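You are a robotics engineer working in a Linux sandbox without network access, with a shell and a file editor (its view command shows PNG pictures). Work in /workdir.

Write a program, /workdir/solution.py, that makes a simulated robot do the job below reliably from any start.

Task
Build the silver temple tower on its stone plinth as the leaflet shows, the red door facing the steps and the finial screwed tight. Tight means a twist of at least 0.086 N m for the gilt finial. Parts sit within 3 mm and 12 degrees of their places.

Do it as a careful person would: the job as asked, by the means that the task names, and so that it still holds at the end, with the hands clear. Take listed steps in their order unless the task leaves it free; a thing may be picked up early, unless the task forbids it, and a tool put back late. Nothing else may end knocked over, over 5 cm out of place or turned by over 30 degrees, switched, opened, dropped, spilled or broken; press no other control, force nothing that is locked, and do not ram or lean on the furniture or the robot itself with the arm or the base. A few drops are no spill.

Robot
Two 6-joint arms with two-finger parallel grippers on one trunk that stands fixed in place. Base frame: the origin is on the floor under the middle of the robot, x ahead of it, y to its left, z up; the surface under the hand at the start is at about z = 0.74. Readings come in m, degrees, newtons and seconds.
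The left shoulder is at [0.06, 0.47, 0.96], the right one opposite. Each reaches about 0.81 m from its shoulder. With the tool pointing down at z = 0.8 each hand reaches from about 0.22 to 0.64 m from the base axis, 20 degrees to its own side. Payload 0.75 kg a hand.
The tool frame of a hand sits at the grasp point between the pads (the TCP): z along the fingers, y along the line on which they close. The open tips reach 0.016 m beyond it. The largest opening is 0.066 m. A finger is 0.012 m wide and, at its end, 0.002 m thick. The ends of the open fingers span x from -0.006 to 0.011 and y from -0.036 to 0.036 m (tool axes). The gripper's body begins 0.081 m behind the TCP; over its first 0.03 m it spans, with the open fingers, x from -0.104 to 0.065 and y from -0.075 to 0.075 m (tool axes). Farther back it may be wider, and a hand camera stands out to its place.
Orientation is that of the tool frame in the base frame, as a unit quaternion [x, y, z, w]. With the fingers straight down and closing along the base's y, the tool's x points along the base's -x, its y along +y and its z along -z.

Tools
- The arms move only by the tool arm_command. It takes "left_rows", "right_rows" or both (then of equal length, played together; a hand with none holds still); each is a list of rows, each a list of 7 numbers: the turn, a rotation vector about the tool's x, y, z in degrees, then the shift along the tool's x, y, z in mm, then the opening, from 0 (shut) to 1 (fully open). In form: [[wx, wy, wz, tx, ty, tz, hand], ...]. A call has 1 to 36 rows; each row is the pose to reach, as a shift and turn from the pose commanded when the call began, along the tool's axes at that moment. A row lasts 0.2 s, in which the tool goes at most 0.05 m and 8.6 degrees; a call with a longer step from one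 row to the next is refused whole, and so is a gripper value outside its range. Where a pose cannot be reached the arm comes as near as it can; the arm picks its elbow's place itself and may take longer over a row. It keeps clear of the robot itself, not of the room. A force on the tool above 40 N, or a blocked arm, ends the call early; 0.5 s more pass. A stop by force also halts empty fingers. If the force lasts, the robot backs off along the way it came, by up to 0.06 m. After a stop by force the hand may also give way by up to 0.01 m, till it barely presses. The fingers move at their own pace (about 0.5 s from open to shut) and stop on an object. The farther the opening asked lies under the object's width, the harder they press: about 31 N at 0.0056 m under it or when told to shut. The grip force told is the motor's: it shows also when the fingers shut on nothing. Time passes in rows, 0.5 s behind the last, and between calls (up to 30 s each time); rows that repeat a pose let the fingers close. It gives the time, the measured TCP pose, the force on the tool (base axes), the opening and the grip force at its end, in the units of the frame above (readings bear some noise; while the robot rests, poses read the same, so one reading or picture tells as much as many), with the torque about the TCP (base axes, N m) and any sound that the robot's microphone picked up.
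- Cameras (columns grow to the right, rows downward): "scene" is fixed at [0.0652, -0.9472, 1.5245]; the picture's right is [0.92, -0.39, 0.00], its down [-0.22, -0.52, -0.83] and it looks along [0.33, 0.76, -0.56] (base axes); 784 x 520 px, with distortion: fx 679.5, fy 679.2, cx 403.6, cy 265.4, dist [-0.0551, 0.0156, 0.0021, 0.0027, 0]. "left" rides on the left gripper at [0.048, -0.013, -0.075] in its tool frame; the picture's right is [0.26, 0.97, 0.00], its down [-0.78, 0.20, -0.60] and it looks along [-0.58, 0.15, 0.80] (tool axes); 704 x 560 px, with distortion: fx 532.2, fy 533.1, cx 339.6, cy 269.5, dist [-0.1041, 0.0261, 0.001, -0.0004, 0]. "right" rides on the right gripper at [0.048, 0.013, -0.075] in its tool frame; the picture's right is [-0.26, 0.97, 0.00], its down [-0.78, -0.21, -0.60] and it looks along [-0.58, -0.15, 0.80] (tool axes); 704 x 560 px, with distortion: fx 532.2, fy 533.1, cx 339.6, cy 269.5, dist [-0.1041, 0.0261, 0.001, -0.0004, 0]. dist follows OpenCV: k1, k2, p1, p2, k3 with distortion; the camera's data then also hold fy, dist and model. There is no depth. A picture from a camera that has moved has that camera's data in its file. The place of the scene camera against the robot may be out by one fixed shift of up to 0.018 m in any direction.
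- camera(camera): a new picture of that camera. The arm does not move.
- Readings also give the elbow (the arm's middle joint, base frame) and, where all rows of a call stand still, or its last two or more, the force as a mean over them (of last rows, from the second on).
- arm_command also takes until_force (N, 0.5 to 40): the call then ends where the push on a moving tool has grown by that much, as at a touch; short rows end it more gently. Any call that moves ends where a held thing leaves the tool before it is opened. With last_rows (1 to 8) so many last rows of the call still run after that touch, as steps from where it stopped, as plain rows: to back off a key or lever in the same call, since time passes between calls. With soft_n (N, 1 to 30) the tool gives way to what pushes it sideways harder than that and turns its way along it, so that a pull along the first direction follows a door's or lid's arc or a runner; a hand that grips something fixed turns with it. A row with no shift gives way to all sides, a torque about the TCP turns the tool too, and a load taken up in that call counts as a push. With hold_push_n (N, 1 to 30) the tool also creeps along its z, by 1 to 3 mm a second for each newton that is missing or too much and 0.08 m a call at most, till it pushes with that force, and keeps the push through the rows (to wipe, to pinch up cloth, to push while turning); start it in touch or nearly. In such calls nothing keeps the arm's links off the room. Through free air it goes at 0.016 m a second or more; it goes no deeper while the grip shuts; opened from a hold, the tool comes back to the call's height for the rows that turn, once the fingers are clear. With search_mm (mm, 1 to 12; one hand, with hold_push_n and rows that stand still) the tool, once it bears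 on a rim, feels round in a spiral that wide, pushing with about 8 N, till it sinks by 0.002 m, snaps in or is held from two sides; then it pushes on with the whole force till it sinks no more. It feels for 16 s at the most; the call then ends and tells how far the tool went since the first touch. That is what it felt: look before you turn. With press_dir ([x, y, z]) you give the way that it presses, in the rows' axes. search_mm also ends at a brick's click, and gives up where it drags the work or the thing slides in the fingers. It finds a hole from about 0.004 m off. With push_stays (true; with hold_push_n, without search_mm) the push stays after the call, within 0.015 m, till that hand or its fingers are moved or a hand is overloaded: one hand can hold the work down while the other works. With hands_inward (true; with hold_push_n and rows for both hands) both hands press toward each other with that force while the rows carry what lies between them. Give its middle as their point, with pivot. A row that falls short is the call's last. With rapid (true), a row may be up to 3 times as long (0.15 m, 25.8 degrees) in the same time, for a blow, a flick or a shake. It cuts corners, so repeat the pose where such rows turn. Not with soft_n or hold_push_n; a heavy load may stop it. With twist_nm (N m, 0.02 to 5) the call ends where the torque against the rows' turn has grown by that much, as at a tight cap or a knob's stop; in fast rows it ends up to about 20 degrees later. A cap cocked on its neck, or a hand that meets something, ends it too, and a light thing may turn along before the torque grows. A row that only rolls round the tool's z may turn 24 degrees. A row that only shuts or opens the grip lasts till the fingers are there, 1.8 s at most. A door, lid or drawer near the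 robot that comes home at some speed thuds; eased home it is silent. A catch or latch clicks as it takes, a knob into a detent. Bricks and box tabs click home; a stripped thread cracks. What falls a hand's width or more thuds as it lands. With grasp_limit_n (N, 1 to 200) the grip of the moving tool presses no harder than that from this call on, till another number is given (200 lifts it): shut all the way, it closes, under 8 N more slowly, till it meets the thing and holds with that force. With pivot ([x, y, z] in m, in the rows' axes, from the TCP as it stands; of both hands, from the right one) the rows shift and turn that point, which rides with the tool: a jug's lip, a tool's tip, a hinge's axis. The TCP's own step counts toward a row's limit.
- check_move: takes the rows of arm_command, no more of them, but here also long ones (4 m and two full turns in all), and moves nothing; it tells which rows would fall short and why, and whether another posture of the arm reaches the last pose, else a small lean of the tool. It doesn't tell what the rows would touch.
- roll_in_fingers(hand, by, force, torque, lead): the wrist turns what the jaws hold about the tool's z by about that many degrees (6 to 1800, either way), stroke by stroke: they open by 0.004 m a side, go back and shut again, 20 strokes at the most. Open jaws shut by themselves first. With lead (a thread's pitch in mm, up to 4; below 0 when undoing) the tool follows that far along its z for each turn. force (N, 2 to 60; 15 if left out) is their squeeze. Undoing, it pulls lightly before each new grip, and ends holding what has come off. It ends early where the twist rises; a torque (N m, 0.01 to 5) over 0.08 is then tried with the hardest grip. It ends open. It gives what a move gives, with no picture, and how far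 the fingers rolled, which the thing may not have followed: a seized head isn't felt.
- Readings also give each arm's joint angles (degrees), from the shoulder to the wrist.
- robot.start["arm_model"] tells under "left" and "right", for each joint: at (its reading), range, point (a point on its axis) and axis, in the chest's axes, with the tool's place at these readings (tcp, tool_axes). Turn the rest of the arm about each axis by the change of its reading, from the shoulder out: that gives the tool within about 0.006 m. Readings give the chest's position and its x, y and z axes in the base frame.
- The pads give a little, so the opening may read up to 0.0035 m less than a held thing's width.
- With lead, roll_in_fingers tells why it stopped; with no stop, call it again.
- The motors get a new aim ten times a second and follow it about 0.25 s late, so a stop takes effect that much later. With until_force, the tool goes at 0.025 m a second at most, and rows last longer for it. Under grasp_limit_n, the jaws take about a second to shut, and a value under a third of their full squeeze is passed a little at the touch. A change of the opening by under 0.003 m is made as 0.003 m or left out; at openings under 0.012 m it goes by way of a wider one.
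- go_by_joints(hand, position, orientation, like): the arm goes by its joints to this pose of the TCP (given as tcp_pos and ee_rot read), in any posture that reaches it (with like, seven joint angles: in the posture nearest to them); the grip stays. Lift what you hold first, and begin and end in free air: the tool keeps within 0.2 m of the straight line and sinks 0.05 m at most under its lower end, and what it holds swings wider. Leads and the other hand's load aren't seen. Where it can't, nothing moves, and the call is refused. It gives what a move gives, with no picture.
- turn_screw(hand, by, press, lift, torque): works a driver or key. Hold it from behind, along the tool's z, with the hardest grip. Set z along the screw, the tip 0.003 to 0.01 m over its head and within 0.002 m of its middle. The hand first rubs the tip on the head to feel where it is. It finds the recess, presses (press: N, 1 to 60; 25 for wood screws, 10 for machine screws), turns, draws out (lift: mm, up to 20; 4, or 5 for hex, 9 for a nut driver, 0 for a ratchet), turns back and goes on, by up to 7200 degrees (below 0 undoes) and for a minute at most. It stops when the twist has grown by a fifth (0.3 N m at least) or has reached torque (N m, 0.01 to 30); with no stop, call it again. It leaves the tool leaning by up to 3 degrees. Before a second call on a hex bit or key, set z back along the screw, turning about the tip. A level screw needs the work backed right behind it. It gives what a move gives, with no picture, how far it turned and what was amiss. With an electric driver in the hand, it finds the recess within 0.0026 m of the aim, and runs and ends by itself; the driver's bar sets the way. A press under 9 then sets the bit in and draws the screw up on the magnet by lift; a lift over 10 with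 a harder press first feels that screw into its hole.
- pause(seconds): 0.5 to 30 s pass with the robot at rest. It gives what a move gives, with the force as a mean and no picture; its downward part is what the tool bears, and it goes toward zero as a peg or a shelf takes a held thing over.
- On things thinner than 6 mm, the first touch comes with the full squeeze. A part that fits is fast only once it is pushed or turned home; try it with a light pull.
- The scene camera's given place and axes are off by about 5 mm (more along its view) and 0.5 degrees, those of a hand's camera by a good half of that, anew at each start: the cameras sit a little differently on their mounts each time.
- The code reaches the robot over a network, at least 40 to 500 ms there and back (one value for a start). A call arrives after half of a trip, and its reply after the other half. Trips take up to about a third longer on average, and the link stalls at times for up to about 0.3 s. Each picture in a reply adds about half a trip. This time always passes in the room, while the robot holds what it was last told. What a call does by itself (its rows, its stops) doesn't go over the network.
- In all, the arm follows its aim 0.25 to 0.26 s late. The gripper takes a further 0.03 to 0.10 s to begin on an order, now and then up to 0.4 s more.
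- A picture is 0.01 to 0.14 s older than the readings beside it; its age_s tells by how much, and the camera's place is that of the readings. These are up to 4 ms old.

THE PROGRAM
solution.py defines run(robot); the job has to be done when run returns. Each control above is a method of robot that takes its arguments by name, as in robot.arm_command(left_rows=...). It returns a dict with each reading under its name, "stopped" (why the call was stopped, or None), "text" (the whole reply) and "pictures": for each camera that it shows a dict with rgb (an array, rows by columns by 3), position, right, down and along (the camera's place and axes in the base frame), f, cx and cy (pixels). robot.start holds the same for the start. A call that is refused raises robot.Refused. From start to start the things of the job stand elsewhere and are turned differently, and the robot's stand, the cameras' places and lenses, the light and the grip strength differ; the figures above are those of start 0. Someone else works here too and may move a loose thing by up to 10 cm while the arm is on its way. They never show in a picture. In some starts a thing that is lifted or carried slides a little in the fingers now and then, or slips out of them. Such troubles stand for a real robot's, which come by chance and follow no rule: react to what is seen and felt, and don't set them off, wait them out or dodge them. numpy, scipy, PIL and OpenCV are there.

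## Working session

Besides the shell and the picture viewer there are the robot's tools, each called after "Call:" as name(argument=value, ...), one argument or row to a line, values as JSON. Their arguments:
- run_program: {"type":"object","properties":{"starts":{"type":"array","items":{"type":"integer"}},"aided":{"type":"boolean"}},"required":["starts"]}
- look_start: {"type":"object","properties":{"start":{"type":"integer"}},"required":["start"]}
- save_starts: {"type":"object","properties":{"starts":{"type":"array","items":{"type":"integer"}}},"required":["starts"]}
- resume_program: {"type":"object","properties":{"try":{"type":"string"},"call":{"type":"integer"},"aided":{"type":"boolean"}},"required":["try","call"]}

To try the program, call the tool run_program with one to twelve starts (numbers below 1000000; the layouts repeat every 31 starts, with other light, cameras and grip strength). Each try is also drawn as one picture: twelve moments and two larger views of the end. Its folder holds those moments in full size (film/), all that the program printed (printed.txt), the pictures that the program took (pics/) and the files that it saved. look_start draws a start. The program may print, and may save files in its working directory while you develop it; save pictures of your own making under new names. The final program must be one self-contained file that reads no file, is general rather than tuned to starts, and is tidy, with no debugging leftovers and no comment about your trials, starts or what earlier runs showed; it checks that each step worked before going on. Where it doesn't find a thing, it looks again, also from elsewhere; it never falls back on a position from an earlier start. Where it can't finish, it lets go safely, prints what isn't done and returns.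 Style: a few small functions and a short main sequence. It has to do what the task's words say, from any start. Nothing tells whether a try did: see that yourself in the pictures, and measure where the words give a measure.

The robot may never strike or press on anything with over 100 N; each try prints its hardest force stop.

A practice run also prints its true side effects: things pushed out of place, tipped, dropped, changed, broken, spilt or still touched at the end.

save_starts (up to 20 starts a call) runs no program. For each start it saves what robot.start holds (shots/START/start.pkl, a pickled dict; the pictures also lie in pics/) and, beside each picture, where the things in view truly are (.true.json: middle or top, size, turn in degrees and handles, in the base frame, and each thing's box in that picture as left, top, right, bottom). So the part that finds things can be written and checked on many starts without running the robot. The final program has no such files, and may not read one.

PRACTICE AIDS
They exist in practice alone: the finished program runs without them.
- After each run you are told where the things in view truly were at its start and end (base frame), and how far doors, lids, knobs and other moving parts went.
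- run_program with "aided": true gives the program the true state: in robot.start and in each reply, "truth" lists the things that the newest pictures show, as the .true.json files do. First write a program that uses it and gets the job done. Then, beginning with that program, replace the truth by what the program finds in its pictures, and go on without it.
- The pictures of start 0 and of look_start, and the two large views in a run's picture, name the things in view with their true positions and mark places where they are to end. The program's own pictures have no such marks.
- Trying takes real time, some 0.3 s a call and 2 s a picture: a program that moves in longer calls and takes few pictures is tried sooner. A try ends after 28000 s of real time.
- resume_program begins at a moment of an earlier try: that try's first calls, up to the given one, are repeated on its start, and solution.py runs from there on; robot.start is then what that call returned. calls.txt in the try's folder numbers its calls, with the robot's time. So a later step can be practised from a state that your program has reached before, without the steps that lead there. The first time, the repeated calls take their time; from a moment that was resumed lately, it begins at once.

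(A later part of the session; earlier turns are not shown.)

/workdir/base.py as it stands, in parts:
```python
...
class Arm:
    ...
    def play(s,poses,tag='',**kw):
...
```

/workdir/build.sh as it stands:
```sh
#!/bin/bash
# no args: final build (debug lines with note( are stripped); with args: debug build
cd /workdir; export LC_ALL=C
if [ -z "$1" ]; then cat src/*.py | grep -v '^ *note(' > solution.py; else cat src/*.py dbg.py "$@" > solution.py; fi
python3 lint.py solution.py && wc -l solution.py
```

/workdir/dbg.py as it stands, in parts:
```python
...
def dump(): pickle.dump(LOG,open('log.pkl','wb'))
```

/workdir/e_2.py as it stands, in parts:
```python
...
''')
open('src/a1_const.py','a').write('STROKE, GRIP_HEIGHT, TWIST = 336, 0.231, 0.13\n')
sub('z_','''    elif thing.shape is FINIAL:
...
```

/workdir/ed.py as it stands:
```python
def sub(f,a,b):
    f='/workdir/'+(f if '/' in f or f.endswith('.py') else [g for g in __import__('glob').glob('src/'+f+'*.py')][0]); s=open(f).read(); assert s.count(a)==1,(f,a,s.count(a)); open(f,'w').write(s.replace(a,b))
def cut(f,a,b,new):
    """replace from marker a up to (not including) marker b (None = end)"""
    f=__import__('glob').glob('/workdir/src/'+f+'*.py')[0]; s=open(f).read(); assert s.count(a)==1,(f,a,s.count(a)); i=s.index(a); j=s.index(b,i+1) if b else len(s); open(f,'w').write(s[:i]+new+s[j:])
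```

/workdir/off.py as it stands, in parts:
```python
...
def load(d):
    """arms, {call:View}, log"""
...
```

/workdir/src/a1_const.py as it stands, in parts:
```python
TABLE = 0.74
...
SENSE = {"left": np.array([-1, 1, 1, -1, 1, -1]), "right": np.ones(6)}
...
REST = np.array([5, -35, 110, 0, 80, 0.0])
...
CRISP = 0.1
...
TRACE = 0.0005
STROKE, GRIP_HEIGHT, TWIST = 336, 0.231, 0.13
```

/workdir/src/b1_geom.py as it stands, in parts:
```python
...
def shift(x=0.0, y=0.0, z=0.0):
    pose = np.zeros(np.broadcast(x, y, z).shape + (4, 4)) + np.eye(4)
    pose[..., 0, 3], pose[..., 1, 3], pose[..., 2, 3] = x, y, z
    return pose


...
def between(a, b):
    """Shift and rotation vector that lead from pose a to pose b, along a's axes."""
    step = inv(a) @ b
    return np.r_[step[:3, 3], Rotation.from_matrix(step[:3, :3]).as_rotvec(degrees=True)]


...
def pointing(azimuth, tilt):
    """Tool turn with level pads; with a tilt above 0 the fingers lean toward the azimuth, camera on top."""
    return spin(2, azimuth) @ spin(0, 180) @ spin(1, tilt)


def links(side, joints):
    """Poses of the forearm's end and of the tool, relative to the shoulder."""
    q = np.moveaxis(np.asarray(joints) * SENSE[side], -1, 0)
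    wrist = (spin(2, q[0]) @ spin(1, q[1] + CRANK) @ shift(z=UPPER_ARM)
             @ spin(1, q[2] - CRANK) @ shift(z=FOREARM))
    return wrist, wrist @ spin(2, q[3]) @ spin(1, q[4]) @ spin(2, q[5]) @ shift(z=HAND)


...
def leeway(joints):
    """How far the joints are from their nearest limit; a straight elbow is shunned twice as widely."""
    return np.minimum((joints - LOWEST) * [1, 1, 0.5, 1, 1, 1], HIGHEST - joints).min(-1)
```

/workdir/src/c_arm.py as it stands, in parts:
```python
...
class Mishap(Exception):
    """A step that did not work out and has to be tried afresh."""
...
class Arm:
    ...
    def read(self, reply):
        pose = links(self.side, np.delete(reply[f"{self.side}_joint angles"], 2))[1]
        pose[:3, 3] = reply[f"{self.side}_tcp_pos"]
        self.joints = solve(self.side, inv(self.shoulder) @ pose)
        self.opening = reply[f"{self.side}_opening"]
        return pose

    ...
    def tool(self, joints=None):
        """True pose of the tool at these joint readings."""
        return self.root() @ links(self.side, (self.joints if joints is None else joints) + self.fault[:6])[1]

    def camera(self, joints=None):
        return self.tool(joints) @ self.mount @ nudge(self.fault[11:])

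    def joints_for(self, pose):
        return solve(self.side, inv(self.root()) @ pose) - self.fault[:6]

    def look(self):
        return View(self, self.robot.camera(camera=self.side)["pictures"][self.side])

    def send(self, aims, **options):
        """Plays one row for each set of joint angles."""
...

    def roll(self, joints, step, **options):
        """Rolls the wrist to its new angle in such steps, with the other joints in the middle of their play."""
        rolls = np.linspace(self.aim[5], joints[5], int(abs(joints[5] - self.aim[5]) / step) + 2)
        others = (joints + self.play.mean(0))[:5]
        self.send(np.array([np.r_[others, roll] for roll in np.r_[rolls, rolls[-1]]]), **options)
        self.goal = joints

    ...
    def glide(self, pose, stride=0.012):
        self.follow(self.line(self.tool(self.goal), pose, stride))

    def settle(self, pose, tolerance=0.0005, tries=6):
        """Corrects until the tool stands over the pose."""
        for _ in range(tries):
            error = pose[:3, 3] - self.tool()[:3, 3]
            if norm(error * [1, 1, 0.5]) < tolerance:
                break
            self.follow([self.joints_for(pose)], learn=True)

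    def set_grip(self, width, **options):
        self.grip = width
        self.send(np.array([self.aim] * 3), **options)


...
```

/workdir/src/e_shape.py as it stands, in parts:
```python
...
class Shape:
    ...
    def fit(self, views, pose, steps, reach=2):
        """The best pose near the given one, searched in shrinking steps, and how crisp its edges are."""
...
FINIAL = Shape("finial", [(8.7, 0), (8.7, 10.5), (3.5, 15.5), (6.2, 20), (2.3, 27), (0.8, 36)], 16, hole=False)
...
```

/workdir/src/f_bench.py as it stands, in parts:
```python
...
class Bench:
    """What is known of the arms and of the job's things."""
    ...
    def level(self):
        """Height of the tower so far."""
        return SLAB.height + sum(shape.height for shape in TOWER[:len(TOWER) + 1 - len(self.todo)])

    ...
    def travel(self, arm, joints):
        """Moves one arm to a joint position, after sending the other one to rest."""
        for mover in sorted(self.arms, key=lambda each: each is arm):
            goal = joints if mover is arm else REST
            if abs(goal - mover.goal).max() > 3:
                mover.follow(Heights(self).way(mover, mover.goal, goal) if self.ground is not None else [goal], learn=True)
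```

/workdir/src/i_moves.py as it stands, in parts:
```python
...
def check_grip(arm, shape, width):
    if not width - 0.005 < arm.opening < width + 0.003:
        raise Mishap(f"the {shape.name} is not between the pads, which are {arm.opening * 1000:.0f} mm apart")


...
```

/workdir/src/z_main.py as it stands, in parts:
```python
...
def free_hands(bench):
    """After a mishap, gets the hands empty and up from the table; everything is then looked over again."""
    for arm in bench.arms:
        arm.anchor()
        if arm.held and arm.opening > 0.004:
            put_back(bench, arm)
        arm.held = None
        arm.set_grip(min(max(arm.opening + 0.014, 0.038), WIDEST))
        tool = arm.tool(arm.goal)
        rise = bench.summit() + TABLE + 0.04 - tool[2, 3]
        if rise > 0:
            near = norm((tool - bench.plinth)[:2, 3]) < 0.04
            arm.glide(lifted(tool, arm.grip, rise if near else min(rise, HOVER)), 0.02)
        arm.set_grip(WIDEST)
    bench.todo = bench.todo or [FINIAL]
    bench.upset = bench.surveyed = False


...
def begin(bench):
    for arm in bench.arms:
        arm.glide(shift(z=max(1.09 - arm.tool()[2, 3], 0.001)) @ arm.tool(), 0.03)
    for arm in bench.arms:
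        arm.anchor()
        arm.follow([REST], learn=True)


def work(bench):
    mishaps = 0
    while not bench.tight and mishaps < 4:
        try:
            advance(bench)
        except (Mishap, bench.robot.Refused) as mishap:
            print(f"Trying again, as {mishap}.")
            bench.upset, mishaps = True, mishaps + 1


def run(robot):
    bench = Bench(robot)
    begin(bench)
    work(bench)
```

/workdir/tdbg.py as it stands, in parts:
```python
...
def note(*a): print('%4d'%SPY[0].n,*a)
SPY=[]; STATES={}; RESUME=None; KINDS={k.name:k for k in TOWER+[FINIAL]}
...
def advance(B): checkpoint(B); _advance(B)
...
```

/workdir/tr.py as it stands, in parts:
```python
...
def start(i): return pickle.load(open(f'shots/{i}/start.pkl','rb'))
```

```bash
cd /workdir; cat tdbg.py dbg.py | head -80; ls runs/024_start0; python3 - <<'E'
import pickle,numpy as np
from scipy.spatial.transform import Rotation as R
L=pickle.load(open('runs/024_start0/log.pkl','rb'))
print(type(L),len(L)); print(L[5] if isinstance(L,list) else L.keys())
s=pickle.load(open('shots/3/start.pkl','rb')); print(s.keys()); print(s.get('text'))
E
```

```text
import base64
def note(*a): print('%4d'%SPY[0].n,*a)
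SPY=[]; STATES={}; RESUME=None; KINDS={k.name:k for k in TOWER+[FINIAL]}
def pack(t): return t and (t.shape.name,t.pose,t.door_known)
def unpack(t): return t and Thing(KINDS[t[0]],t[1],t[2])
def checkpoint(B,extra=None):
    s={k:v for k,v in vars(B).items() if k not in('robot','arms','things','todo')}
    if B.ground is not None: s['ground']=__import__('zlib').compress(B.ground.tobytes())
    STATES[SPY[0].n]=copy.deepcopy(dict(bench=s,things=[pack(t) for t in B.things],todo=len(B.todo),extra=extra,arms=[{k:(pack(v) if k=='held' else v) for k,v in vars(a).items() if k!='robot'} for a in B.arms]))
def restore(robot,S):
    B=Bench.__new__(Bench); vars(B).update(S['bench']); B.robot=robot; B.things=[unpack(t) for t in S['things']]; B.todo=(TOWER+[FINIAL])[13-S['todo']:]; B.arms=[]
    if B.ground is not None: B.ground=np.frombuffer(__import__('zlib').decompress(B.ground),np.float32).reshape(PLANE.shape[:2]).copy()
    for d in S['arms']:
        a=Arm.__new__(Arm); vars(a).update(d); a.held=unpack(a.held); a.robot=robot; B.arms.append(a)
    return B
_advance=advance
def advance(B): checkpoint(B); _advance(B)
_run=run
def run(robot):
    robot=Spy(robot); SPY.append(robot)
    try:
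        if RESUME: S=pickle.loads(base64.b64decode(RESUME)); resumed(restore(robot,S),S['extra'])
        else: _run(robot)
    except Exception as e: print('CRASH',traceback.format_exc(limit=-3))
    finally: dump(); pickle.dump(STATES,open('states.pkl','wb'))

# ======== debug layer ========
import pickle, time, traceback
np.set_printoptions(precision=4, suppress=True, linewidth=170)
LOG=[]; TAG=['']
class Spy:
    def __init__(s,r): s.r=r; s.start=r.start; s.Refused=r.Refused; s.n=0; s.truth=r.start.get('truth'); LOG.append(('start',{k:v for k,v in r.start.items() if k!='pictures'},{c:{k:v for k,v in p.items() if k!='rgb'} for c,p in (r.start.get("pictures") or {}).items()}))
    def __getattr__(s,name):
        def f(**kw):
            rep=getattr(s.r,name)(**kw); s.n+=1; s.last=rep
            if rep.get('truth'): s.truth=rep['truth']
            if rep.get('stopped'): print('  [call %d %s stopped: %s]'%(s.n,name,rep['stopped']))
            LOG.append((name,s.n,kw,{k:v for k,v in rep.items() if k!='pictures'},{c:{k:v for k,v in p.items() if k!='rgb'} for c,p in (rep.get('pictures') or {}).items()}))
            return rep
        return f
def dump(): pickle.dump(LOG,open('log.pkl','wb'))
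calls.txt
film
film.png
log.pkl
pics
printed.txt
solution.py
states.pkl
<class 'list'> 42
('arm_command', 5, {'left_rows': [[0.26283739155188385, 1.2306457672865194, 0.07294002711493179, -0.16771827535644324, 0.7403524401905504, -11.761147798107984, 0.0], [0.2985631289868341, 1.2226605514264872, 3.406139347764407, -0.16771827535644324, 0.7403524401905504, -11.761147798107984, 0.0], [0.33414097614628646, 1.2139807306975248, 6.739338575668168, -0.16771827535644324, 0.7403524401905504, -11.761147798107984, 0.0], [0.3695707795803243, 1.20460558917563, 10.072537619841372, -0.16771827535644324, 0.7403524401905504, -11.761147798107984, 0.0], [0.3695707795803243, 1.20460558917563, 10.072537619841372, -0.16771827535644324, 0.7403524401905504, -11.761147798107984, 0.0]]}, {'stopped': None, 'text': "time_s: 1642.4\nleft_tcp_pos: [0.3796, 0.0433, 0.9692]\nleft_ee_rot: [0.801, -0.598, -0.007, 0.028]\nleft_force: [14.9, -20.4, 10.3]\nleft_wrist_torque: [0.52, 0.35, 0.03]\nleft_opening: 0.0166\nleft_grasp_force: 30.8\nleft_joint angles: [51.9, 38.4, 0.0, 49.7, 3.4, 91.8, 158.4]\nleft_elbow: [0.2041, 0.2869, 1.1578]\nright_tcp_pos: [0.3041, -0.449, 1.1444]\nright_ee_rot: [-0.043, 0.973, 0.012, 0.227]\nright_force: [0.9, -0.4, 0.1]\nright_wrist_torque: [0.03, -0.02, -0.01]\nright_opening: 0.0659\nright_grasp_force: 0.0\nright_joint angles: [4.6, -36.5, 0.0, 109.7, 0.4, 80.6, -0.5]\nright_elbow: [-0.0699, -0.48, 1.2359]\nleft joints allow a turn about the tool's z of: [330.0, -10.0]\nchest position: [-0.0001, -0.0, 0.96]\nchest axes: [[1.0, 0.0, 0.0001], [0.0, 1.0, 0.0], [-0.0001, 0.0, 1.0]]", 'time_s': 1642.4, 'left_tcp_pos': [0.3796, 0.0433, 0.9692], 'left_ee_rot': [0.801, -0.598, -0.007, 0.028], 'left_force': [14.9, -20.4, 10.3], 'left_wrist_torque': [0.52, 0.35, 0.03], 'left_opening':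 0.0166, 'left_grasp_force': 30.8, 'left_joint angles': [51.9, 38.4, 0.0, 49.7, 3.4, 91.8, 158.4], 'left_elbow': [0.2041, 0.2869, 1.1578], 'right_tcp_pos': [0.3041, -0.449, 1.1444], 'right_ee_rot': [-0.043, 0.973, 0.012, 0.227], 'right_force': [0.9, -0.4, 0.1], 'right_wrist_torque': [0.03, -0.02, -0.01], 'right_opening': 0.0659, 'right_grasp_force': 0.0, 'right_joint angles': [4.6, -36.5, 0.0, 109.7, 0.4, 80.6, -0.5], 'right_elbow': [-0.0699, -0.48, 1.2359], "left joints allow a turn about the tool's z of": [330.0, -10.0], 'chest position': [-0.0001, -0.0, 0.96], 'chest axes': [[1.0, 0.0, 0.0001], [0.0, 1.0, 0.0], [-0.0001, 0.0, 1.0]], 'truth': [{'name': 'stone plinth', 'centre': [0.39, 0.043, 0.851], 'size': [0.11, 0.128, 0.222], 'yaw': 99.0, 'tilt': 0, 'foot_top_z': [0.74, 0.962]}, {'name': 'silver terrace', 'centre': [0.381, 0.042, 0.775], 'size': [0.058, 0.058, 0.014], 'yaw': 8.0, 'tilt': 0, 'foot_top_z': [0.768, 0.782]}, {'name': 'silver shrine room', 'centre': [0.381, 0.041, 0.797], 'size': [0.034, 0.034, 0.03], 'yaw': 99.0, 'tilt': 0, 'foot_top_z': [0.782, 0.812]}, {'name': 'widest silver roof', 'centre': [0.381, 0.041, 0.82], 'size': [0.058, 0.058, 0.017], 'yaw': 10.0, 'tilt': 0, 'foot_top_z': [0.812, 0.829]}, {'name': 'wide silver roof', 'centre': [0.381, 0.042, 0.848], 'size': [0.051, 0.051, 0.017], 'yaw': -81.0, 'tilt': 0, 'foot_top_z': [0.84, 0.857]}, {'name': 'medium silver roof', 'centre': [0.382, 0.041, 0.876], 'size': [0.044, 0.044, 0.017], 'yaw': 99.0, 'tilt': 0, 'foot_top_z': [0.868, 0.885]}, {'name': 'narrow silver roof', 'centre': [0.381, 0.041, 0.904], 'size': [0.037, 0.037, 0.017], 'yaw': 99.0, 'tilt': 0, 'foot_top_z': [0.896, 0.913]}, {'name': 'gilt spacer', 'centre': [0.381, 0.041, 0.918], 'size': [0.02, 0.02, 0.011], 'yaw': 9.0, 'tilt': 0, 'foot_top_z':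 [0.913, 0.924]}, {'name': 'narrowest silver roof', 'centre': [0.382, 0.042, 0.932], 'size': [0.03, 0.03, 0.017], 'yaw': 8.0, 'tilt': 0, 'foot_top_z': [0.924, 0.941]}, {'name': 'silver crown block', 'centre': [0.381, 0.041, 0.946], 'size': [0.022, 0.022, 0.01], 'yaw': -81.0, 'tilt': 0, 'foot_top_z': [0.941, 0.951]}, {'name': 'gilt finial', 'centre': [0.381, 0.042, 0.969], 'size': [0.017, 0.018, 0.036], 'yaw': 96.0, 'tilt': 0, 'foot_top_z': [0.951, 0.987]}, {'name': 'red polish stick', 'centre': [0.259, -0.42, 0.767], 'size': [0.028, 0.018, 0.055], 'yaw': -100.0, 'tilt': 0, 'foot_top_z': [0.74, 0.795]}, {'name': 'blue polish stick', 'centre': [0.259, -0.484, 0.767], 'size': [0.028, 0.018, 0.055], 'yaw': -93.0, 'tilt': 0, 'foot_top_z': [0.74, 0.795]}, {'name': 'white finishing mop', 'centre': [0.325, -0.475, 0.748], 'size': [0.039, 0.039, 0.016], 'yaw': -90.0, 'tilt': 0, 'foot_top_z': [0.74, 0.756]}, {'name': 'yellow calico mop', 'centre': [0.325, -0.405, 0.748], 'size': [0.039, 0.039, 0.016], 'yaw': -90.0, 'tilt': 0, 'foot_top_z': [0.74, 0.756]}, {'name': 'leaflet', 'centre': [0.775, 0.006, 0.873], 'size': [0.42, 0.193, 0.265], 'yaw': -92.0, 'tilt': 0, 'foot_top_z': [0.74, 1.005]}]}, {})
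dict_keys(['stopped', 'text', 'time_s', 'left_tcp_pos', 'left_ee_rot', 'left_force', 'left_wrist_torque', 'left_opening', 'left_grasp_force', 'left_joint angles', 'left_elbow', 'right_tcp_pos', 'right_ee_rot', 'right_force', 'right_wrist_torque', 'right_opening', 'right_grasp_force', 'right_joint angles', 'right_elbow', 'chest position', 'chest axes', 'pictures', 'arm_model'])
time_s: 0.0
left_tcp_pos: [0.2772, 0.0862, 1.0581]
left_ee_rot: [0.001, 1.0, 0.005, -0.004]
left_force: [-0.1, -0.2, 0.7]
left_wrist_torque: [0.03, 0.05, 0.02]
left_opening: 0.0659
left_grasp_force: 0.0
left_joint angles: [60.5, 17.1, 0.0, 67.5, 0.0, 96.2, 60.4]
left_elbow: [0.1308, 0.3439, 1.2288]
right_tcp_pos: [0.3662, -0.2015, 0.9993]
right_ee_rot: [0.0, 1.0, -0.004, -0.005]
right_force: [0.0, 0.9, 0.6]
right_wrist_torque: [0.01, -0.02, 0.0]
right_opening: 0.0659
right_grasp_force: 0.1
right_joint angles: [41.2, 10.5, 0.0, 88.1, 0.1, 82.1, 41.2]
right_elbow: [0.1449, -0.3948, 1.2439]
chest position: [-0.0001, -0.0001, 0.9599]
chest axes: [[1.0, -0.0002, 0.0], [0.0002, 1.0, 0.0], [0.0, 0.0, 1.0]]
```

```bash
cd /workdir; python3 - <<'E'
import pickle,numpy as np
from scipy.spatial.transform import Rotation as R
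L=pickle.load(open('runs/024_start0/log.pkl','rb'))
for e in L[1:]:
    r=e[3]
    if 'left_ee_rot' not in r: continue
    z=R.from_quat(r['left_ee_rot']).as_matrix()[:,2]
    print(e[1], r['left_joint angles'][6], r['left_wrist_torque'], 'tau %.3f'%(-np.dot(z,r['left_wrist_torque'])), r['left_force'], r['left_grasp_force'], r['left_opening'], [k for k in r if 'mean' in k])
E
```

```text
1 167.9 [0.09, -0.03, -0.02] tau -0.018 [-2.4, 4.0, -2.3] 0.0 0.0378 []
3 167.9 [0.32, 0.33, -0.01] tau 0.016 [2.8, -3.7, 6.5] 0.0 0.0378 ['left_mean force', 'right_mean force']
4 167.9 [0.51, 0.15, -0.03] tau -0.001 [6.3, -9.7, 12.9] 31.0 0.0166 ['left_mean force', 'right_mean force']
5 158.4 [0.52, 0.35, 0.03] tau 0.066 [14.9, -20.4, 10.3] 30.8 0.0166 []
6 148.3 [0.23, 0.16, 0.04] tau 0.056 [8.8, -12.3, 4.9] 30.7 0.0166 []
7 138.2 [0.22, 0.11, 0.03] tau 0.044 [8.4, -11.5, 5.1] 31.3 0.0166 []
8 127.9 [-0.32, -0.45, 0.09] tau 0.059 [-5.9, 6.1, -6.4] 30.5 0.0166 []
9 118.0 [0.57, 0.34, 0.01] tau 0.048 [15.8, -20.6, 9.7] 31.2 0.0166 []
10 108.0 [0.14, 0.11, 0.05] tau 0.060 [1.5, -1.7, 0.9] 30.9 0.0166 []
11 98.2 [-0.17, -0.16, 0.06] tau 0.046 [-3.5, 3.4, -3.4] 31.7 0.0166 []
12 88.4 [0.09, 0.08, 0.06] tau 0.067 [3.5, -5.5, 1.9] 30.9 0.0166 []
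13 78.2 [-0.25, -0.24, 0.12] tau 0.099 [-4.1, 3.8, -3.0] 31.8 0.0166 []
14 68.3 [-0.06, -0.01, 0.06] tau 0.057 [1.8, -2.3, -0.1] 30.9 0.0166 []
15 58.0 [-0.09, -0.07, 0.08] tau 0.073 [-0.4, -0.7, -0.8] 31.3 0.0166 []
16 48.4 [-0.3, -0.25, 0.09] tau 0.067 [-5.1, 6.2, -5.7] 31.1 0.0166 []
18 38.6 [-0.25, -0.1, 0.07] tau 0.054 [-5.9, 7.7, -5.9] 30.5 0.0166 []
19 28.3 [-0.39, -0.21, 0.12] tau 0.094 [-9.8, 12.7, -8.3] 30.9 0.0166 []
20 18.5 [-0.17, 0.02, 0.15] tau 0.142 [-4.1, 6.8, -4.2] 30.1 0.0166 []
22 8.4 [0.02, 0.17, 0.18] tau 0.187 [-0.4, 0.4, -2.4] 31.0 0.0166 []
23 -1.4 [-0.38, -0.24, 0.19] tau 0.164 [-11.3, 13.8, -9.2] 31.0 0.0166 []
24 -11.4 [-0.34, -0.22, 0.16] tau 0.136 [-11.0, 13.3, -8.7] 31.5 0.0166 []
26 -21.2 [-0.11, 0.0, 0.24] tau 0.234 [-4.9, 7.7, -4.5] 30.9 0.0166 []
27 -31.2 [-0.19, -0.13, 0.23] tau 0.216 [-8.4, 11.4, -7.3] 31.2 0.0166 []
28 -40.9 [-0.19, 0.03, 0.23] tau 0.222 [-9.5, 13.1, -8.7] 31.2 0.0166 []
30 -51.3 [-0.27, -0.19, 0.21] tau 0.191 [-10.9, 11.8, -8.6] 30.9 0.0166 []
31 -61.3 [0.21, 0.29, 0.11] tau 0.129 [3.1, -2.5, -0.2] 30.7 0.0166 []
32 -71.3 [-0.03, 0.07, 0.17] tau 0.171 [-1.0, 2.9, -3.1] 30.9 0.0163 []
34 -81.0 [0.12, 0.2, 0.25] tau 0.261 [0.8, 0.5, -2.4] 30.6 0.0163 []
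35 -90.7 [0.06, 0.13, 0.27] tau 0.276 [-4.5, 5.9, -4.0] 30.4 0.0163 []
36 -101.3 [0.02, 0.12, 0.09] tau 0.095 [-4.7, 8.3, -7.4] 30.9 0.0166 []
38 -111.5 [0.03, -0.02, 0.13] tau 0.130 [-0.2, 1.2, -4.0] 30.7 0.016 []
39 -121.4 [0.18, 0.0, 0.19] tau 0.196 [-0.8, 2.3, -4.1] 30.6 0.0154 []
40 -131.6 [0.35, 0.18, 0.03] tau 0.049 [16.6, -20.0, 6.6] 31.1 0.0147 []
```

```bash
cd /workdir; cat runs/023_start0/printed.txt | cut -c1-170; python3 - <<'E'
import pickle,glob,numpy as np
for f in sorted(glob.glob('runs/*/log.pkl')):
    try: L=pickle.load(open(f,'rb'))
    except Exception as e: continue
    g={s:[e[3].get(s+'_grasp_force',0) for e in L[1:] if len(e)>3 and isinstance(e[3],dict)] for s in('left','right')}
    print(f,len(L),{s:round(float(np.median([x for x in v if x>15])),1) for s,v in g.items() if any(x>15 for x in v)})
E
```

```text
   8 sink 0.214 [-0.4  0.1  1.3 -0.1  0.3 -0.1]
  13 refit plinth [-0.1 -0.6  0.   0.   0.  -0. ] 0.64
  13 sits finial [ 1.1 -0.5  1.7  0.   0.  -0. ] 1.19
True
    mounted [[[0.381, 0.041, 0.973], -47.0, 0], [[0.39, 0.043, 0.851], 99.0, 0]]
  20 finial on stud [0.6 0.9 3.8] 0.87 [ 0.0009 -0.0009  0.0176]
  24 turned [-0.03 -1.48 -0.17  0.13 -0.08 -0.43] [ 0.0004 -0.0006  0.0153] 0.0163
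    before stroke [[[0.381, 0.041, 0.973], -23.0, 0], [[0.39, 0.043, 0.851], 99.0, 0]]
  29 finial on stud [ 0.1 -0.   3. ] 0.92 [ 0.0003 -0.      0.0208]
  33 turned [-0.04 -1.22 -0.45  0.13 -0.07 -0.01] [-0.0002  0.0002  0.0182] 0.0166
    before stroke [[[0.381, 0.042, 0.972], 4.0, 0], [[0.39, 0.043, 0.851], 99.0, 0]]
  38 finial on stud [0.6 0.2 2.3] 0.93 [ 0.0001 -0.0011  0.0247]
  41 turned [-0.04 -1.44 -0.6   0.13  0.08 -0.3 ] [-0.0001  0.0001  0.0166] 0.0166
    before stroke [[[0.381, 0.042, 0.971], 28.0, 0], [[0.39, 0.043, 0.851], 99.0, 0]]
  46 finial on stud [ 0.1 -0.4  1.9] 0.95 [-0.0006 -0.0004  0.0233]
  50 turned [-0.1  -1.44 -0.77  0.13  0.11 -0.42] [-0.0008  0.0001  0.0165] 0.0163
    before stroke [[[0.381, 0.042, 0.97], 51.0, 0], [[0.39, 0.043, 0.851], 99.0, 0]]
  55 finial on stud [-0.   0.1  1.3] 0.93 [ 0.0001 -0.0012  0.0214]
  61 turned [-0.05 -1.05 -0.73 -0.07  0.41 -0.5 ] [ 0.0005 -0.0007  0.0208] 0.0163
    before stroke [[[0.381, 0.042, 0.97], 80.0, 0], [[0.39, 0.043, 0.851], 99.0, 0]]
  66 finial on stud [-0.2 -0.1  0.3] 0.95 [ 0.0004 -0.0001  0.0263]
  72 turned [ 0.   -1.16 -0.48 -0.07  0.19 -0.08] [ 0.0007 -0.0005  0.0209] 0.0166
    before stroke [[[0.381, 0.042, 0.969], 106.0, 0], [[0.39, 0.043, 0.851], 99.0, 0]]
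  77 finial on stud [ 0.2 -0.1 -0.4] 0.99 [ 0.0005 -0.0007  0.0249]
  [call 81 arm_command stopped: stopped in row 35 (left hand): the held thing left the tool; the commanded pose is now the measured one]
  81 stop -336 stopped in row 35 (left hand): the held thing left the tool; the commanded pose is now the
CRASH Traceback (most recent call last):
  File "solution.py", line 1115, in stroke
    arm.roll(wrist_over(arm, pose[:, 3], GRIP_HEIGHT - 0.002, -STROKE / 2), 10.5, twist_nm=TWIST)
    ~~~~~~~~^^^^^^^^^^^^^^^^^^^^^^^^^^^^^^^^^^^^^^^^^^^^^^^^^^^^^^^^^^^^^^^^^^^^^^^^^^^^^^^^^^^^^
  File "solution.py", line 241, in roll
    self.send(np.array([np.r_[others, roll] for roll in np.r_[rolls, rolls[-1]]]), **options)
    ~~~~~~~~~^^^^^^^^^^^^^^^^^^^^^^^^^^^^^^^^^^^^^^^^^^^^^^^^^^^^^^^^^^^^^^^^^^^^^^^^^^^^^^^^
  File "solution.py", line 200, in send
    raise Mishap(reply["stopped"])
<run_path>.Mishap: stopped in row 35 (left hand): the held thing left the tool; the commanded pose is now the measured one
Traceback (most recent call last):
  File "<stdin>", line 5, in <module>
KeyError: 3
```

```bash
cd /workdir; cat ed.py; cat > src/k_finial.py <<'E'


# ---------------------------------------------------------------- screwing the finial tight

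def wrist_over(arm, point, height, roll):
    """Joints that have the hand upright over the point, its wrist rolled by this much against the thread's sense."""
    joints = arm.joints_for(shift(*point[:2], TABLE + height) @ pointing(0, 0))
    return np.r_[joints[:5], -roll * SENSE[arm.side][5]]


def grip_finial(bench, arm):
    """Rolls the open hand back, sighting the finial from two sides on the way, and grips it low down."""
    pose, views = bench.plinth @ shift(z=bench.level() + 0.002), []
    arm.set_grip(AJAR)
    for roll in (0, STROKE / 2):
        arm.roll(wrist_over(arm, pose[:, 3], GRIP_HEIGHT, roll), 23)
        views.append(arm.look())
    pose, quality = FINIAL.fit(views, pose, [0.001, 0.001, 0.001, 0, 0, 0], 3)
    note('finial on stud', (between(bench.plinth @ shift(z=bench.level()), pose) * 1e3)[:3].round(1), round(quality, 2), (arm.tool()[:3, 3] - pose[:3, 3]).round(4))
    if quality < CRISP:
        raise Mishap("the finial is not on the stud")
    bench.plinth[:2, 3] = pose[:2, 3]
    arm.settle(arm.tool(wrist_over(arm, pose[:, 3], GRIP_HEIGHT, STROKE / 2)), 0.0006, 5)
    arm.set_grip(0)
    check_grip(arm, FINIAL, 2 * FINIAL.half)


def stroke(bench, arm, friction):
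    """Turns the finial on, in short steps once it bears on the crown block; tells whether it has got tight."""
    roll, twists = STROKE / 2, [0] * 8
    while roll > -STROKE / 2 and min(twists[-8:]) < BEARING:
        roll = max(roll - (40 if twists[-1] < BEARING and roll < STROKE / 2 else 12), -STROKE / 2)
        twists.append(arm.roll(wrist_over(arm, bench.plinth[:, 3], GRIP_HEIGHT - 0.003, roll), 10.5) - friction)
        check_grip(arm, FINIAL, 2 * FINIAL.half)
        if np.mean(twists[-2:]) > 1.45 * TIGHT or np.mean(twists[-6:]) > 1.2 * TIGHT:
            note('tight', np.round(twists[8:], 2), round(arm.tool()[2, 3] - TABLE, 4))
            return True
    note('turned', np.round(twists[8:], 2), round(arm.tool()[2, 3] - TABLE, 4))
    return False


def tighten(bench):
    """Measures the friction of the empty wrist, then screws the finial down stroke by stroke."""
    rod = bench.plinth[:, 3]
    arm = max(bench.arms, key=lambda arm: leeway(wrist_over(arm, rod, GRIP_HEIGHT, 0)))
    bench.travel(arm, wrist_over(arm, rod, GRIP_HEIGHT + 0.04, 0))
    arm.glide(arm.tool(wrist_over(arm, rod, GRIP_HEIGHT, 0)))
    friction = np.mean([arm.roll(wrist_over(arm, rod, GRIP_HEIGHT, -roll), 10.5) for roll in range(15, 100, 15)])
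    note('friction', round(friction, 3))
    for _ in range(14):
        grip_finial(bench, arm)
        if stroke(bench, arm, friction):
            bench.tight = True
            return
    raise Mishap("the finial does not get tight")
E
python3 - <<'E'
from ed import *
sub('c_arm','''    def roll(self, joints, step, **options):
        """Rolls the wrist to its new angle in such steps, with the other joints in the middle of their play."""
''','''    def roll(self, joints, step):
        """Rolls the wrist in such steps, the other joints in the middle of their play; gives the torque against it."""
''')
sub('c_arm','''        self.send(np.array([np.r_[others, roll] for roll in np.r_[rolls, rolls[-1]]]), **options)
        self.goal = joints
''','''        reply = self.send(np.array([np.r_[others, roll] for roll in np.r_[rolls, rolls[-1]]]))
        self.goal = joints
        return -links(self.side, self.joints)[1][:3, 2] @ reply[f"{self.side}_wrist_torque"]
''')
sub('a1_const','STROKE, GRIP_HEIGHT, TWIST = 336, 0.231, 0.13','STROKE, GRIP_HEIGHT, AJAR, BEARING, TIGHT = 336, 0.229, 0.038, 0.04, 0.086')
E
python3 - <<'E'
import pickle,glob,numpy as np
for f in sorted(glob.glob('/workdir/runs/*/log.pkl')):
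    try:
        L=pickle.load(open(f,'rb'))
        g={s:[e[3].get(s+'_grasp_force',0) for e in L[1:] if len(e)>3 and isinstance(e[3],dict)] for s in('left','right')}
        print(f,len(L),{s:round(float(np.median([x for x in v if x>15])),1) for s,v in g.items() if any(x>15 for x in v)})
    except Exception as e: continue
E
```

```text
def sub(f,a,b):
    f='/workdir/'+(f if '/' in f or f.endswith('.py') else [g for g in __import__('glob').glob('src/'+f+'*.py')][0]); s=open(f).read(); assert s.count(a)==1,(f,a,s.count(a)); open(f,'w').write(s.replace(a,b))
def cut(f,a,b,new):
    """replace from marker a up to (not including) marker b (None = end)"""
    f=__import__('glob').glob('/workdir/src/'+f+'*.py')[0]; s=open(f).read(); assert s.count(a)==1,(f,a,s.count(a)); i=s.index(a); j=s.index(b,i+1) if b else len(s); open(f,'w').write(s[:i]+new+s[j:])
/workdir/runs/010_start0/log.pkl 121 {}
/workdir/runs/011_start0/log.pkl 88 {'right': 30.9}
/workdir/runs/012_start0/log.pkl 93 {'right': 30.8}
/workdir/runs/013_start2/log.pkl 49 {}
/workdir/runs/014_start9/log.pkl 47 {}
/workdir/runs/015_start47/log.pkl 47 {}
/workdir/runs/015_start51/log.pkl 47 {}
/workdir/runs/015_start55/log.pkl 47 {}
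/workdir/runs/015_start58/log.pkl 47 {}
/workdir/runs/015_start73/log.pkl 47 {}
/workdir/runs/015_start92/log.pkl 47 {}
/workdir/runs/016_start0/log.pkl 256 {'left': 31.2, 'right': 31.0}
/workdir/runs/016_start28/log.pkl 83 {'right': 28.0}
/workdir/runs/017_start0/log.pkl 294 {'left': 31.0, 'right': 31.0}
/workdir/runs/017_start28/log.pkl 169 {'left': 27.9, 'right': 28.0}
/workdir/runs/018_start0/log.pkl 777 {'left': 31.0, 'right': 31.0}
/workdir/runs/018_start28/log.pkl 807 {'left': 28.0, 'right': 28.0}
/workdir/runs/018_start5/log.pkl 283 {'left': 30.9, 'right': 31.0}
/workdir/runs/019_start0/log.pkl 66 {'left': 30.5}
/workdir/runs/020_start0/log.pkl 49 {'left': 31.0}
/workdir/runs/021_start0/log.pkl 58 {'left': 30.9}
/workdir/runs/022_start0/log.pkl 76 {'left': 30.9}
/workdir/runs/023_start0/log.pkl 82 {'left': 31.1}
/workdir/runs/024_start0/log.pkl 42 {'left': 30.9}
```

```bash
cd /workdir; python3 - <<'E'
from ed import *
cut('z_main','def work(bench):',None,'''def work(bench):
    """Advances the job step by step; after a mishap it starts afresh from what is then to be seen."""
    mishaps = 0
    for _ in range(150):
        try:
            advance(bench)
        except (Mishap, bench.robot.Refused) as mishap:
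            print(f"Trying again, as {mishap}.")
            bench.upset, mishaps = True, mishaps + 1
        if bench.tight or mishaps > 8:
            return


def withdraw(bench):
    try:
        free_hands(bench)
        bench.travel(bench.arms[0], REST)
    except (Mishap, bench.robot.Refused) as mishap:
        print(f"The arms are not back at rest, as {mishap}.")


def run(robot):
    bench = Bench(robot)
    begin(bench)
    work(bench)
    missing = [f"the {shape.name} is not on the tower" for shape in bench.todo] + ["the finial is not tight"]
    withdraw(bench)
    print("The tower is built and the finial is tight." if bench.tight else f"Not done: {', '.join(missing)}.")
''')
sub('z_main','max(arm.opening + 0.014, 0.038)','max(arm.opening + 0.014, AJAR)')
s=open('tdbg.py').read()
s=s.replace("def note(*a): print('%4d'%SPY[0].n,*a)","import builtins\nNOTES=open('notes.txt','w')\ndef note(*a): builtins.print('%4d'%SPY[0].n,*a,file=NOTES,flush=True)\ndef print(*a): note(*a); builtins.print(SPY[0].n,*[str(x)[:400] for x in a])")
s=s.replace("    finally: dump();","    finally: robot.camera(camera='scene'); dump();")
open('tdbg.py','w').write(s)
E
./build.sh tdbg.py; cat pt.sh ps.sh; sed -n 1,80p plantest.py
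```

```text
UNDEFINED resumed in run 1375
1378 solution.py
export OMP_NUM_THREADS=1; cd /workdir; rm -f v/f[0-9]*.png; L=${@:-$(seq 0 30)}
echo $L | tr ' ' '\n' | xargs -P2 -n1 python3 plantest.py > v/p1.txt 2>&1
cat /workdir/v/p1.txt | sed -E 's/ [a-z]{3}[LR](37|40|33)( |$)/ . /g;s/ [a-z]{3}[LR](37|40|33)( |$)/ . /g;s/\. //g'
"""kinematic dry run of the planner on true layouts"""
from off import *
import tr
K={k.name:k for k in TOWER}
def bench_for(i):
    r=Fake(); r.start=tr.start(i); B=Bench(r)
    for t in truth(i):
        n=t['name'].replace('silver ','').replace('gilt ',''); c=t['centre']
        if n in K and n!=t['name']: B.things.append(Thing(K[n],standing(*c[:2],t['yaw']),True))
        if n=='finial': B.things.append(Thing(FINIAL,standing(*c[:2],t['yaw'],TABLE+.009)@spin(1,90)@shift(z=-.018)))
        if n=='stone plinth': B.plinth=standing(*c[:2],t['yaw'])@shift(y=.009)
    B.surveyed=True; P=np.array([t.middle() for t in B.things]); st=[t['centre'] for t in truth(i) if 'red polish' in t['name']]
    if st: edge,seam=st[0][0]-.059,st[0][1]+.066
    else: edge=max(e for e in(.15,.2,.25) if e<P[:,0].min()-.02); seam=min([e for e in(-.254,-.304,-.354,-.404) if e<P[:,1].min()-.012][:1] or [-.404])
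    x,y=PLANE[...,0],PLANE[...,1]; ours=np.zeros(x.shape,np.uint8)
    for c in [t.corners() for t in B.things]+[footprint(B.plinth)]: paint(ours,c,1)
    foreign=((y>seam+.74)&(x>edge+.215)&(x<edge+.37))|((y>seam+.775)&(x>edge+.04))|((y<seam-.035)&(x>edge+.03)&(x<edge+.15))|((y<seam-.08)&(x>edge+.16))|(x>edge+.44)
    od=cv2.dilate(ours,disc(.016))>0; foreign&=~od
    for t in B.things: foreign&=norm(PLANE-t.middle(),axis=-1)>.05
    B.ground=(TABLE+np.where(foreign,np.maximum((x-x[ours>0].max()-.015)*1.4,.058),((((x<edge)|(y<seam))&~od)|(x<.2))*TRACE)).astype(np.float32)
    if os.path.exists('ground/%d.npy'%i): B.ground=np.load('ground/%d.npy'%i)
    for a in B.arms: a.goal=a.aim=a.joints=REST
    return B
def follow(s,path,stride=0,learn=False): s.goal=s.aim=s.joints=path[-1]
Arm.follow=follow; Arm.set_grip=lambda s,w:setattr(s,'grip',w); Arm.look=lambda s:True
sol.refit=lambda sh,v,p:p if v else 1/0; sol.check_grip=lambda *a:0; sol.check_hold=lambda a:0
def thread(B,a,goal):
    B.travel(a,a.joints_for(tool_over(a,goal,ABOVE))); a.held=None; a.grip=WIDEST; B.todo=B.todo[1:]; inspect(B)
sol.thread=sol.screw_on=thread
def diag(B,i):
    H=Heights(B); im=cv2.cvtColor(np.clip((H.map-TABLE)*2500+40,0,255).astype(np.uint8),cv2.COLOR_GRAY2BGR)
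    th=min([t for t in B.things if t.shape is B.todo[0]],key=lambda t:norm(t.middle()-B.plinth[:3,3])); H=Heights(B,th)
    for p in free_poses(H,th): cv2.circle(im,tuple(map(int,cells(p[:3,3])[::-1])),1,(0,200,0),-1)
    cv2.circle(im,tuple(map(int,cells(th.middle())[::-1])),12,(0,0,255),1)
    for a in B.arms: cv2.circle(im,(int((a.shoulder[1,3]+.52)/CELL),-30),272,(255,100,0),1)
    im=np.ascontiguousarray(im[::-1,::-1]); cv2.putText(im,str(i)+' '+th.shape.name,(5,20),0,.6,(0,0,255),2); cv2.imwrite('v/f%02d.png'%i,im)
    msg=''
    for a in B.arms:
        az=yaw_of(th.pose@spin(1,-90))+np.array([0,180]) if th.lying() else yaw_of(th.pose)+np.arange(0,360,90)
        E=np.array([[H.ease(a,(th.pose@hold(th,z,t))[None],th.opening())[0] for z in az] for t in TABLE_TILTS]); msg+=' %s:%d'%(a.side,(E>0).sum())
    print('   diag',th.middle().round(2),msg)
for i in map(int,sys.argv[1:]):
    B=bench_for(i); out=[]; t0=time.time()
    def note(*a):
        if a[0]=='slide': out.append('[%s %s %d]'%(a[1],a[2][0],len(a[3])))
        if a[0]=='MOVE': out.append(a[1].split()[0][:3]+a[2][0].upper()+str(a[4])+('s%d'%a[5] if a[5] else '')+('' if a[-1][2]>.76 else '*'))
    sol.note=note
    try:
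        while B.todo and len(out)<60: advance(B)
    except Exception as e: diag(B,i); out.append('FAIL '+repr(e)); import traceback; isinstance(e,Mishap) or traceback.print_exc(limit=-2)
    print(i,'%.0fs'%(time.time()-t0),'relays',sum('*' in o for o in out),' '.join(out),flush=True)
```

```bash
cd /workdir; (nohup bash pt.sh >/dev/null 2>&1 &)
```

```text
(no output)
```

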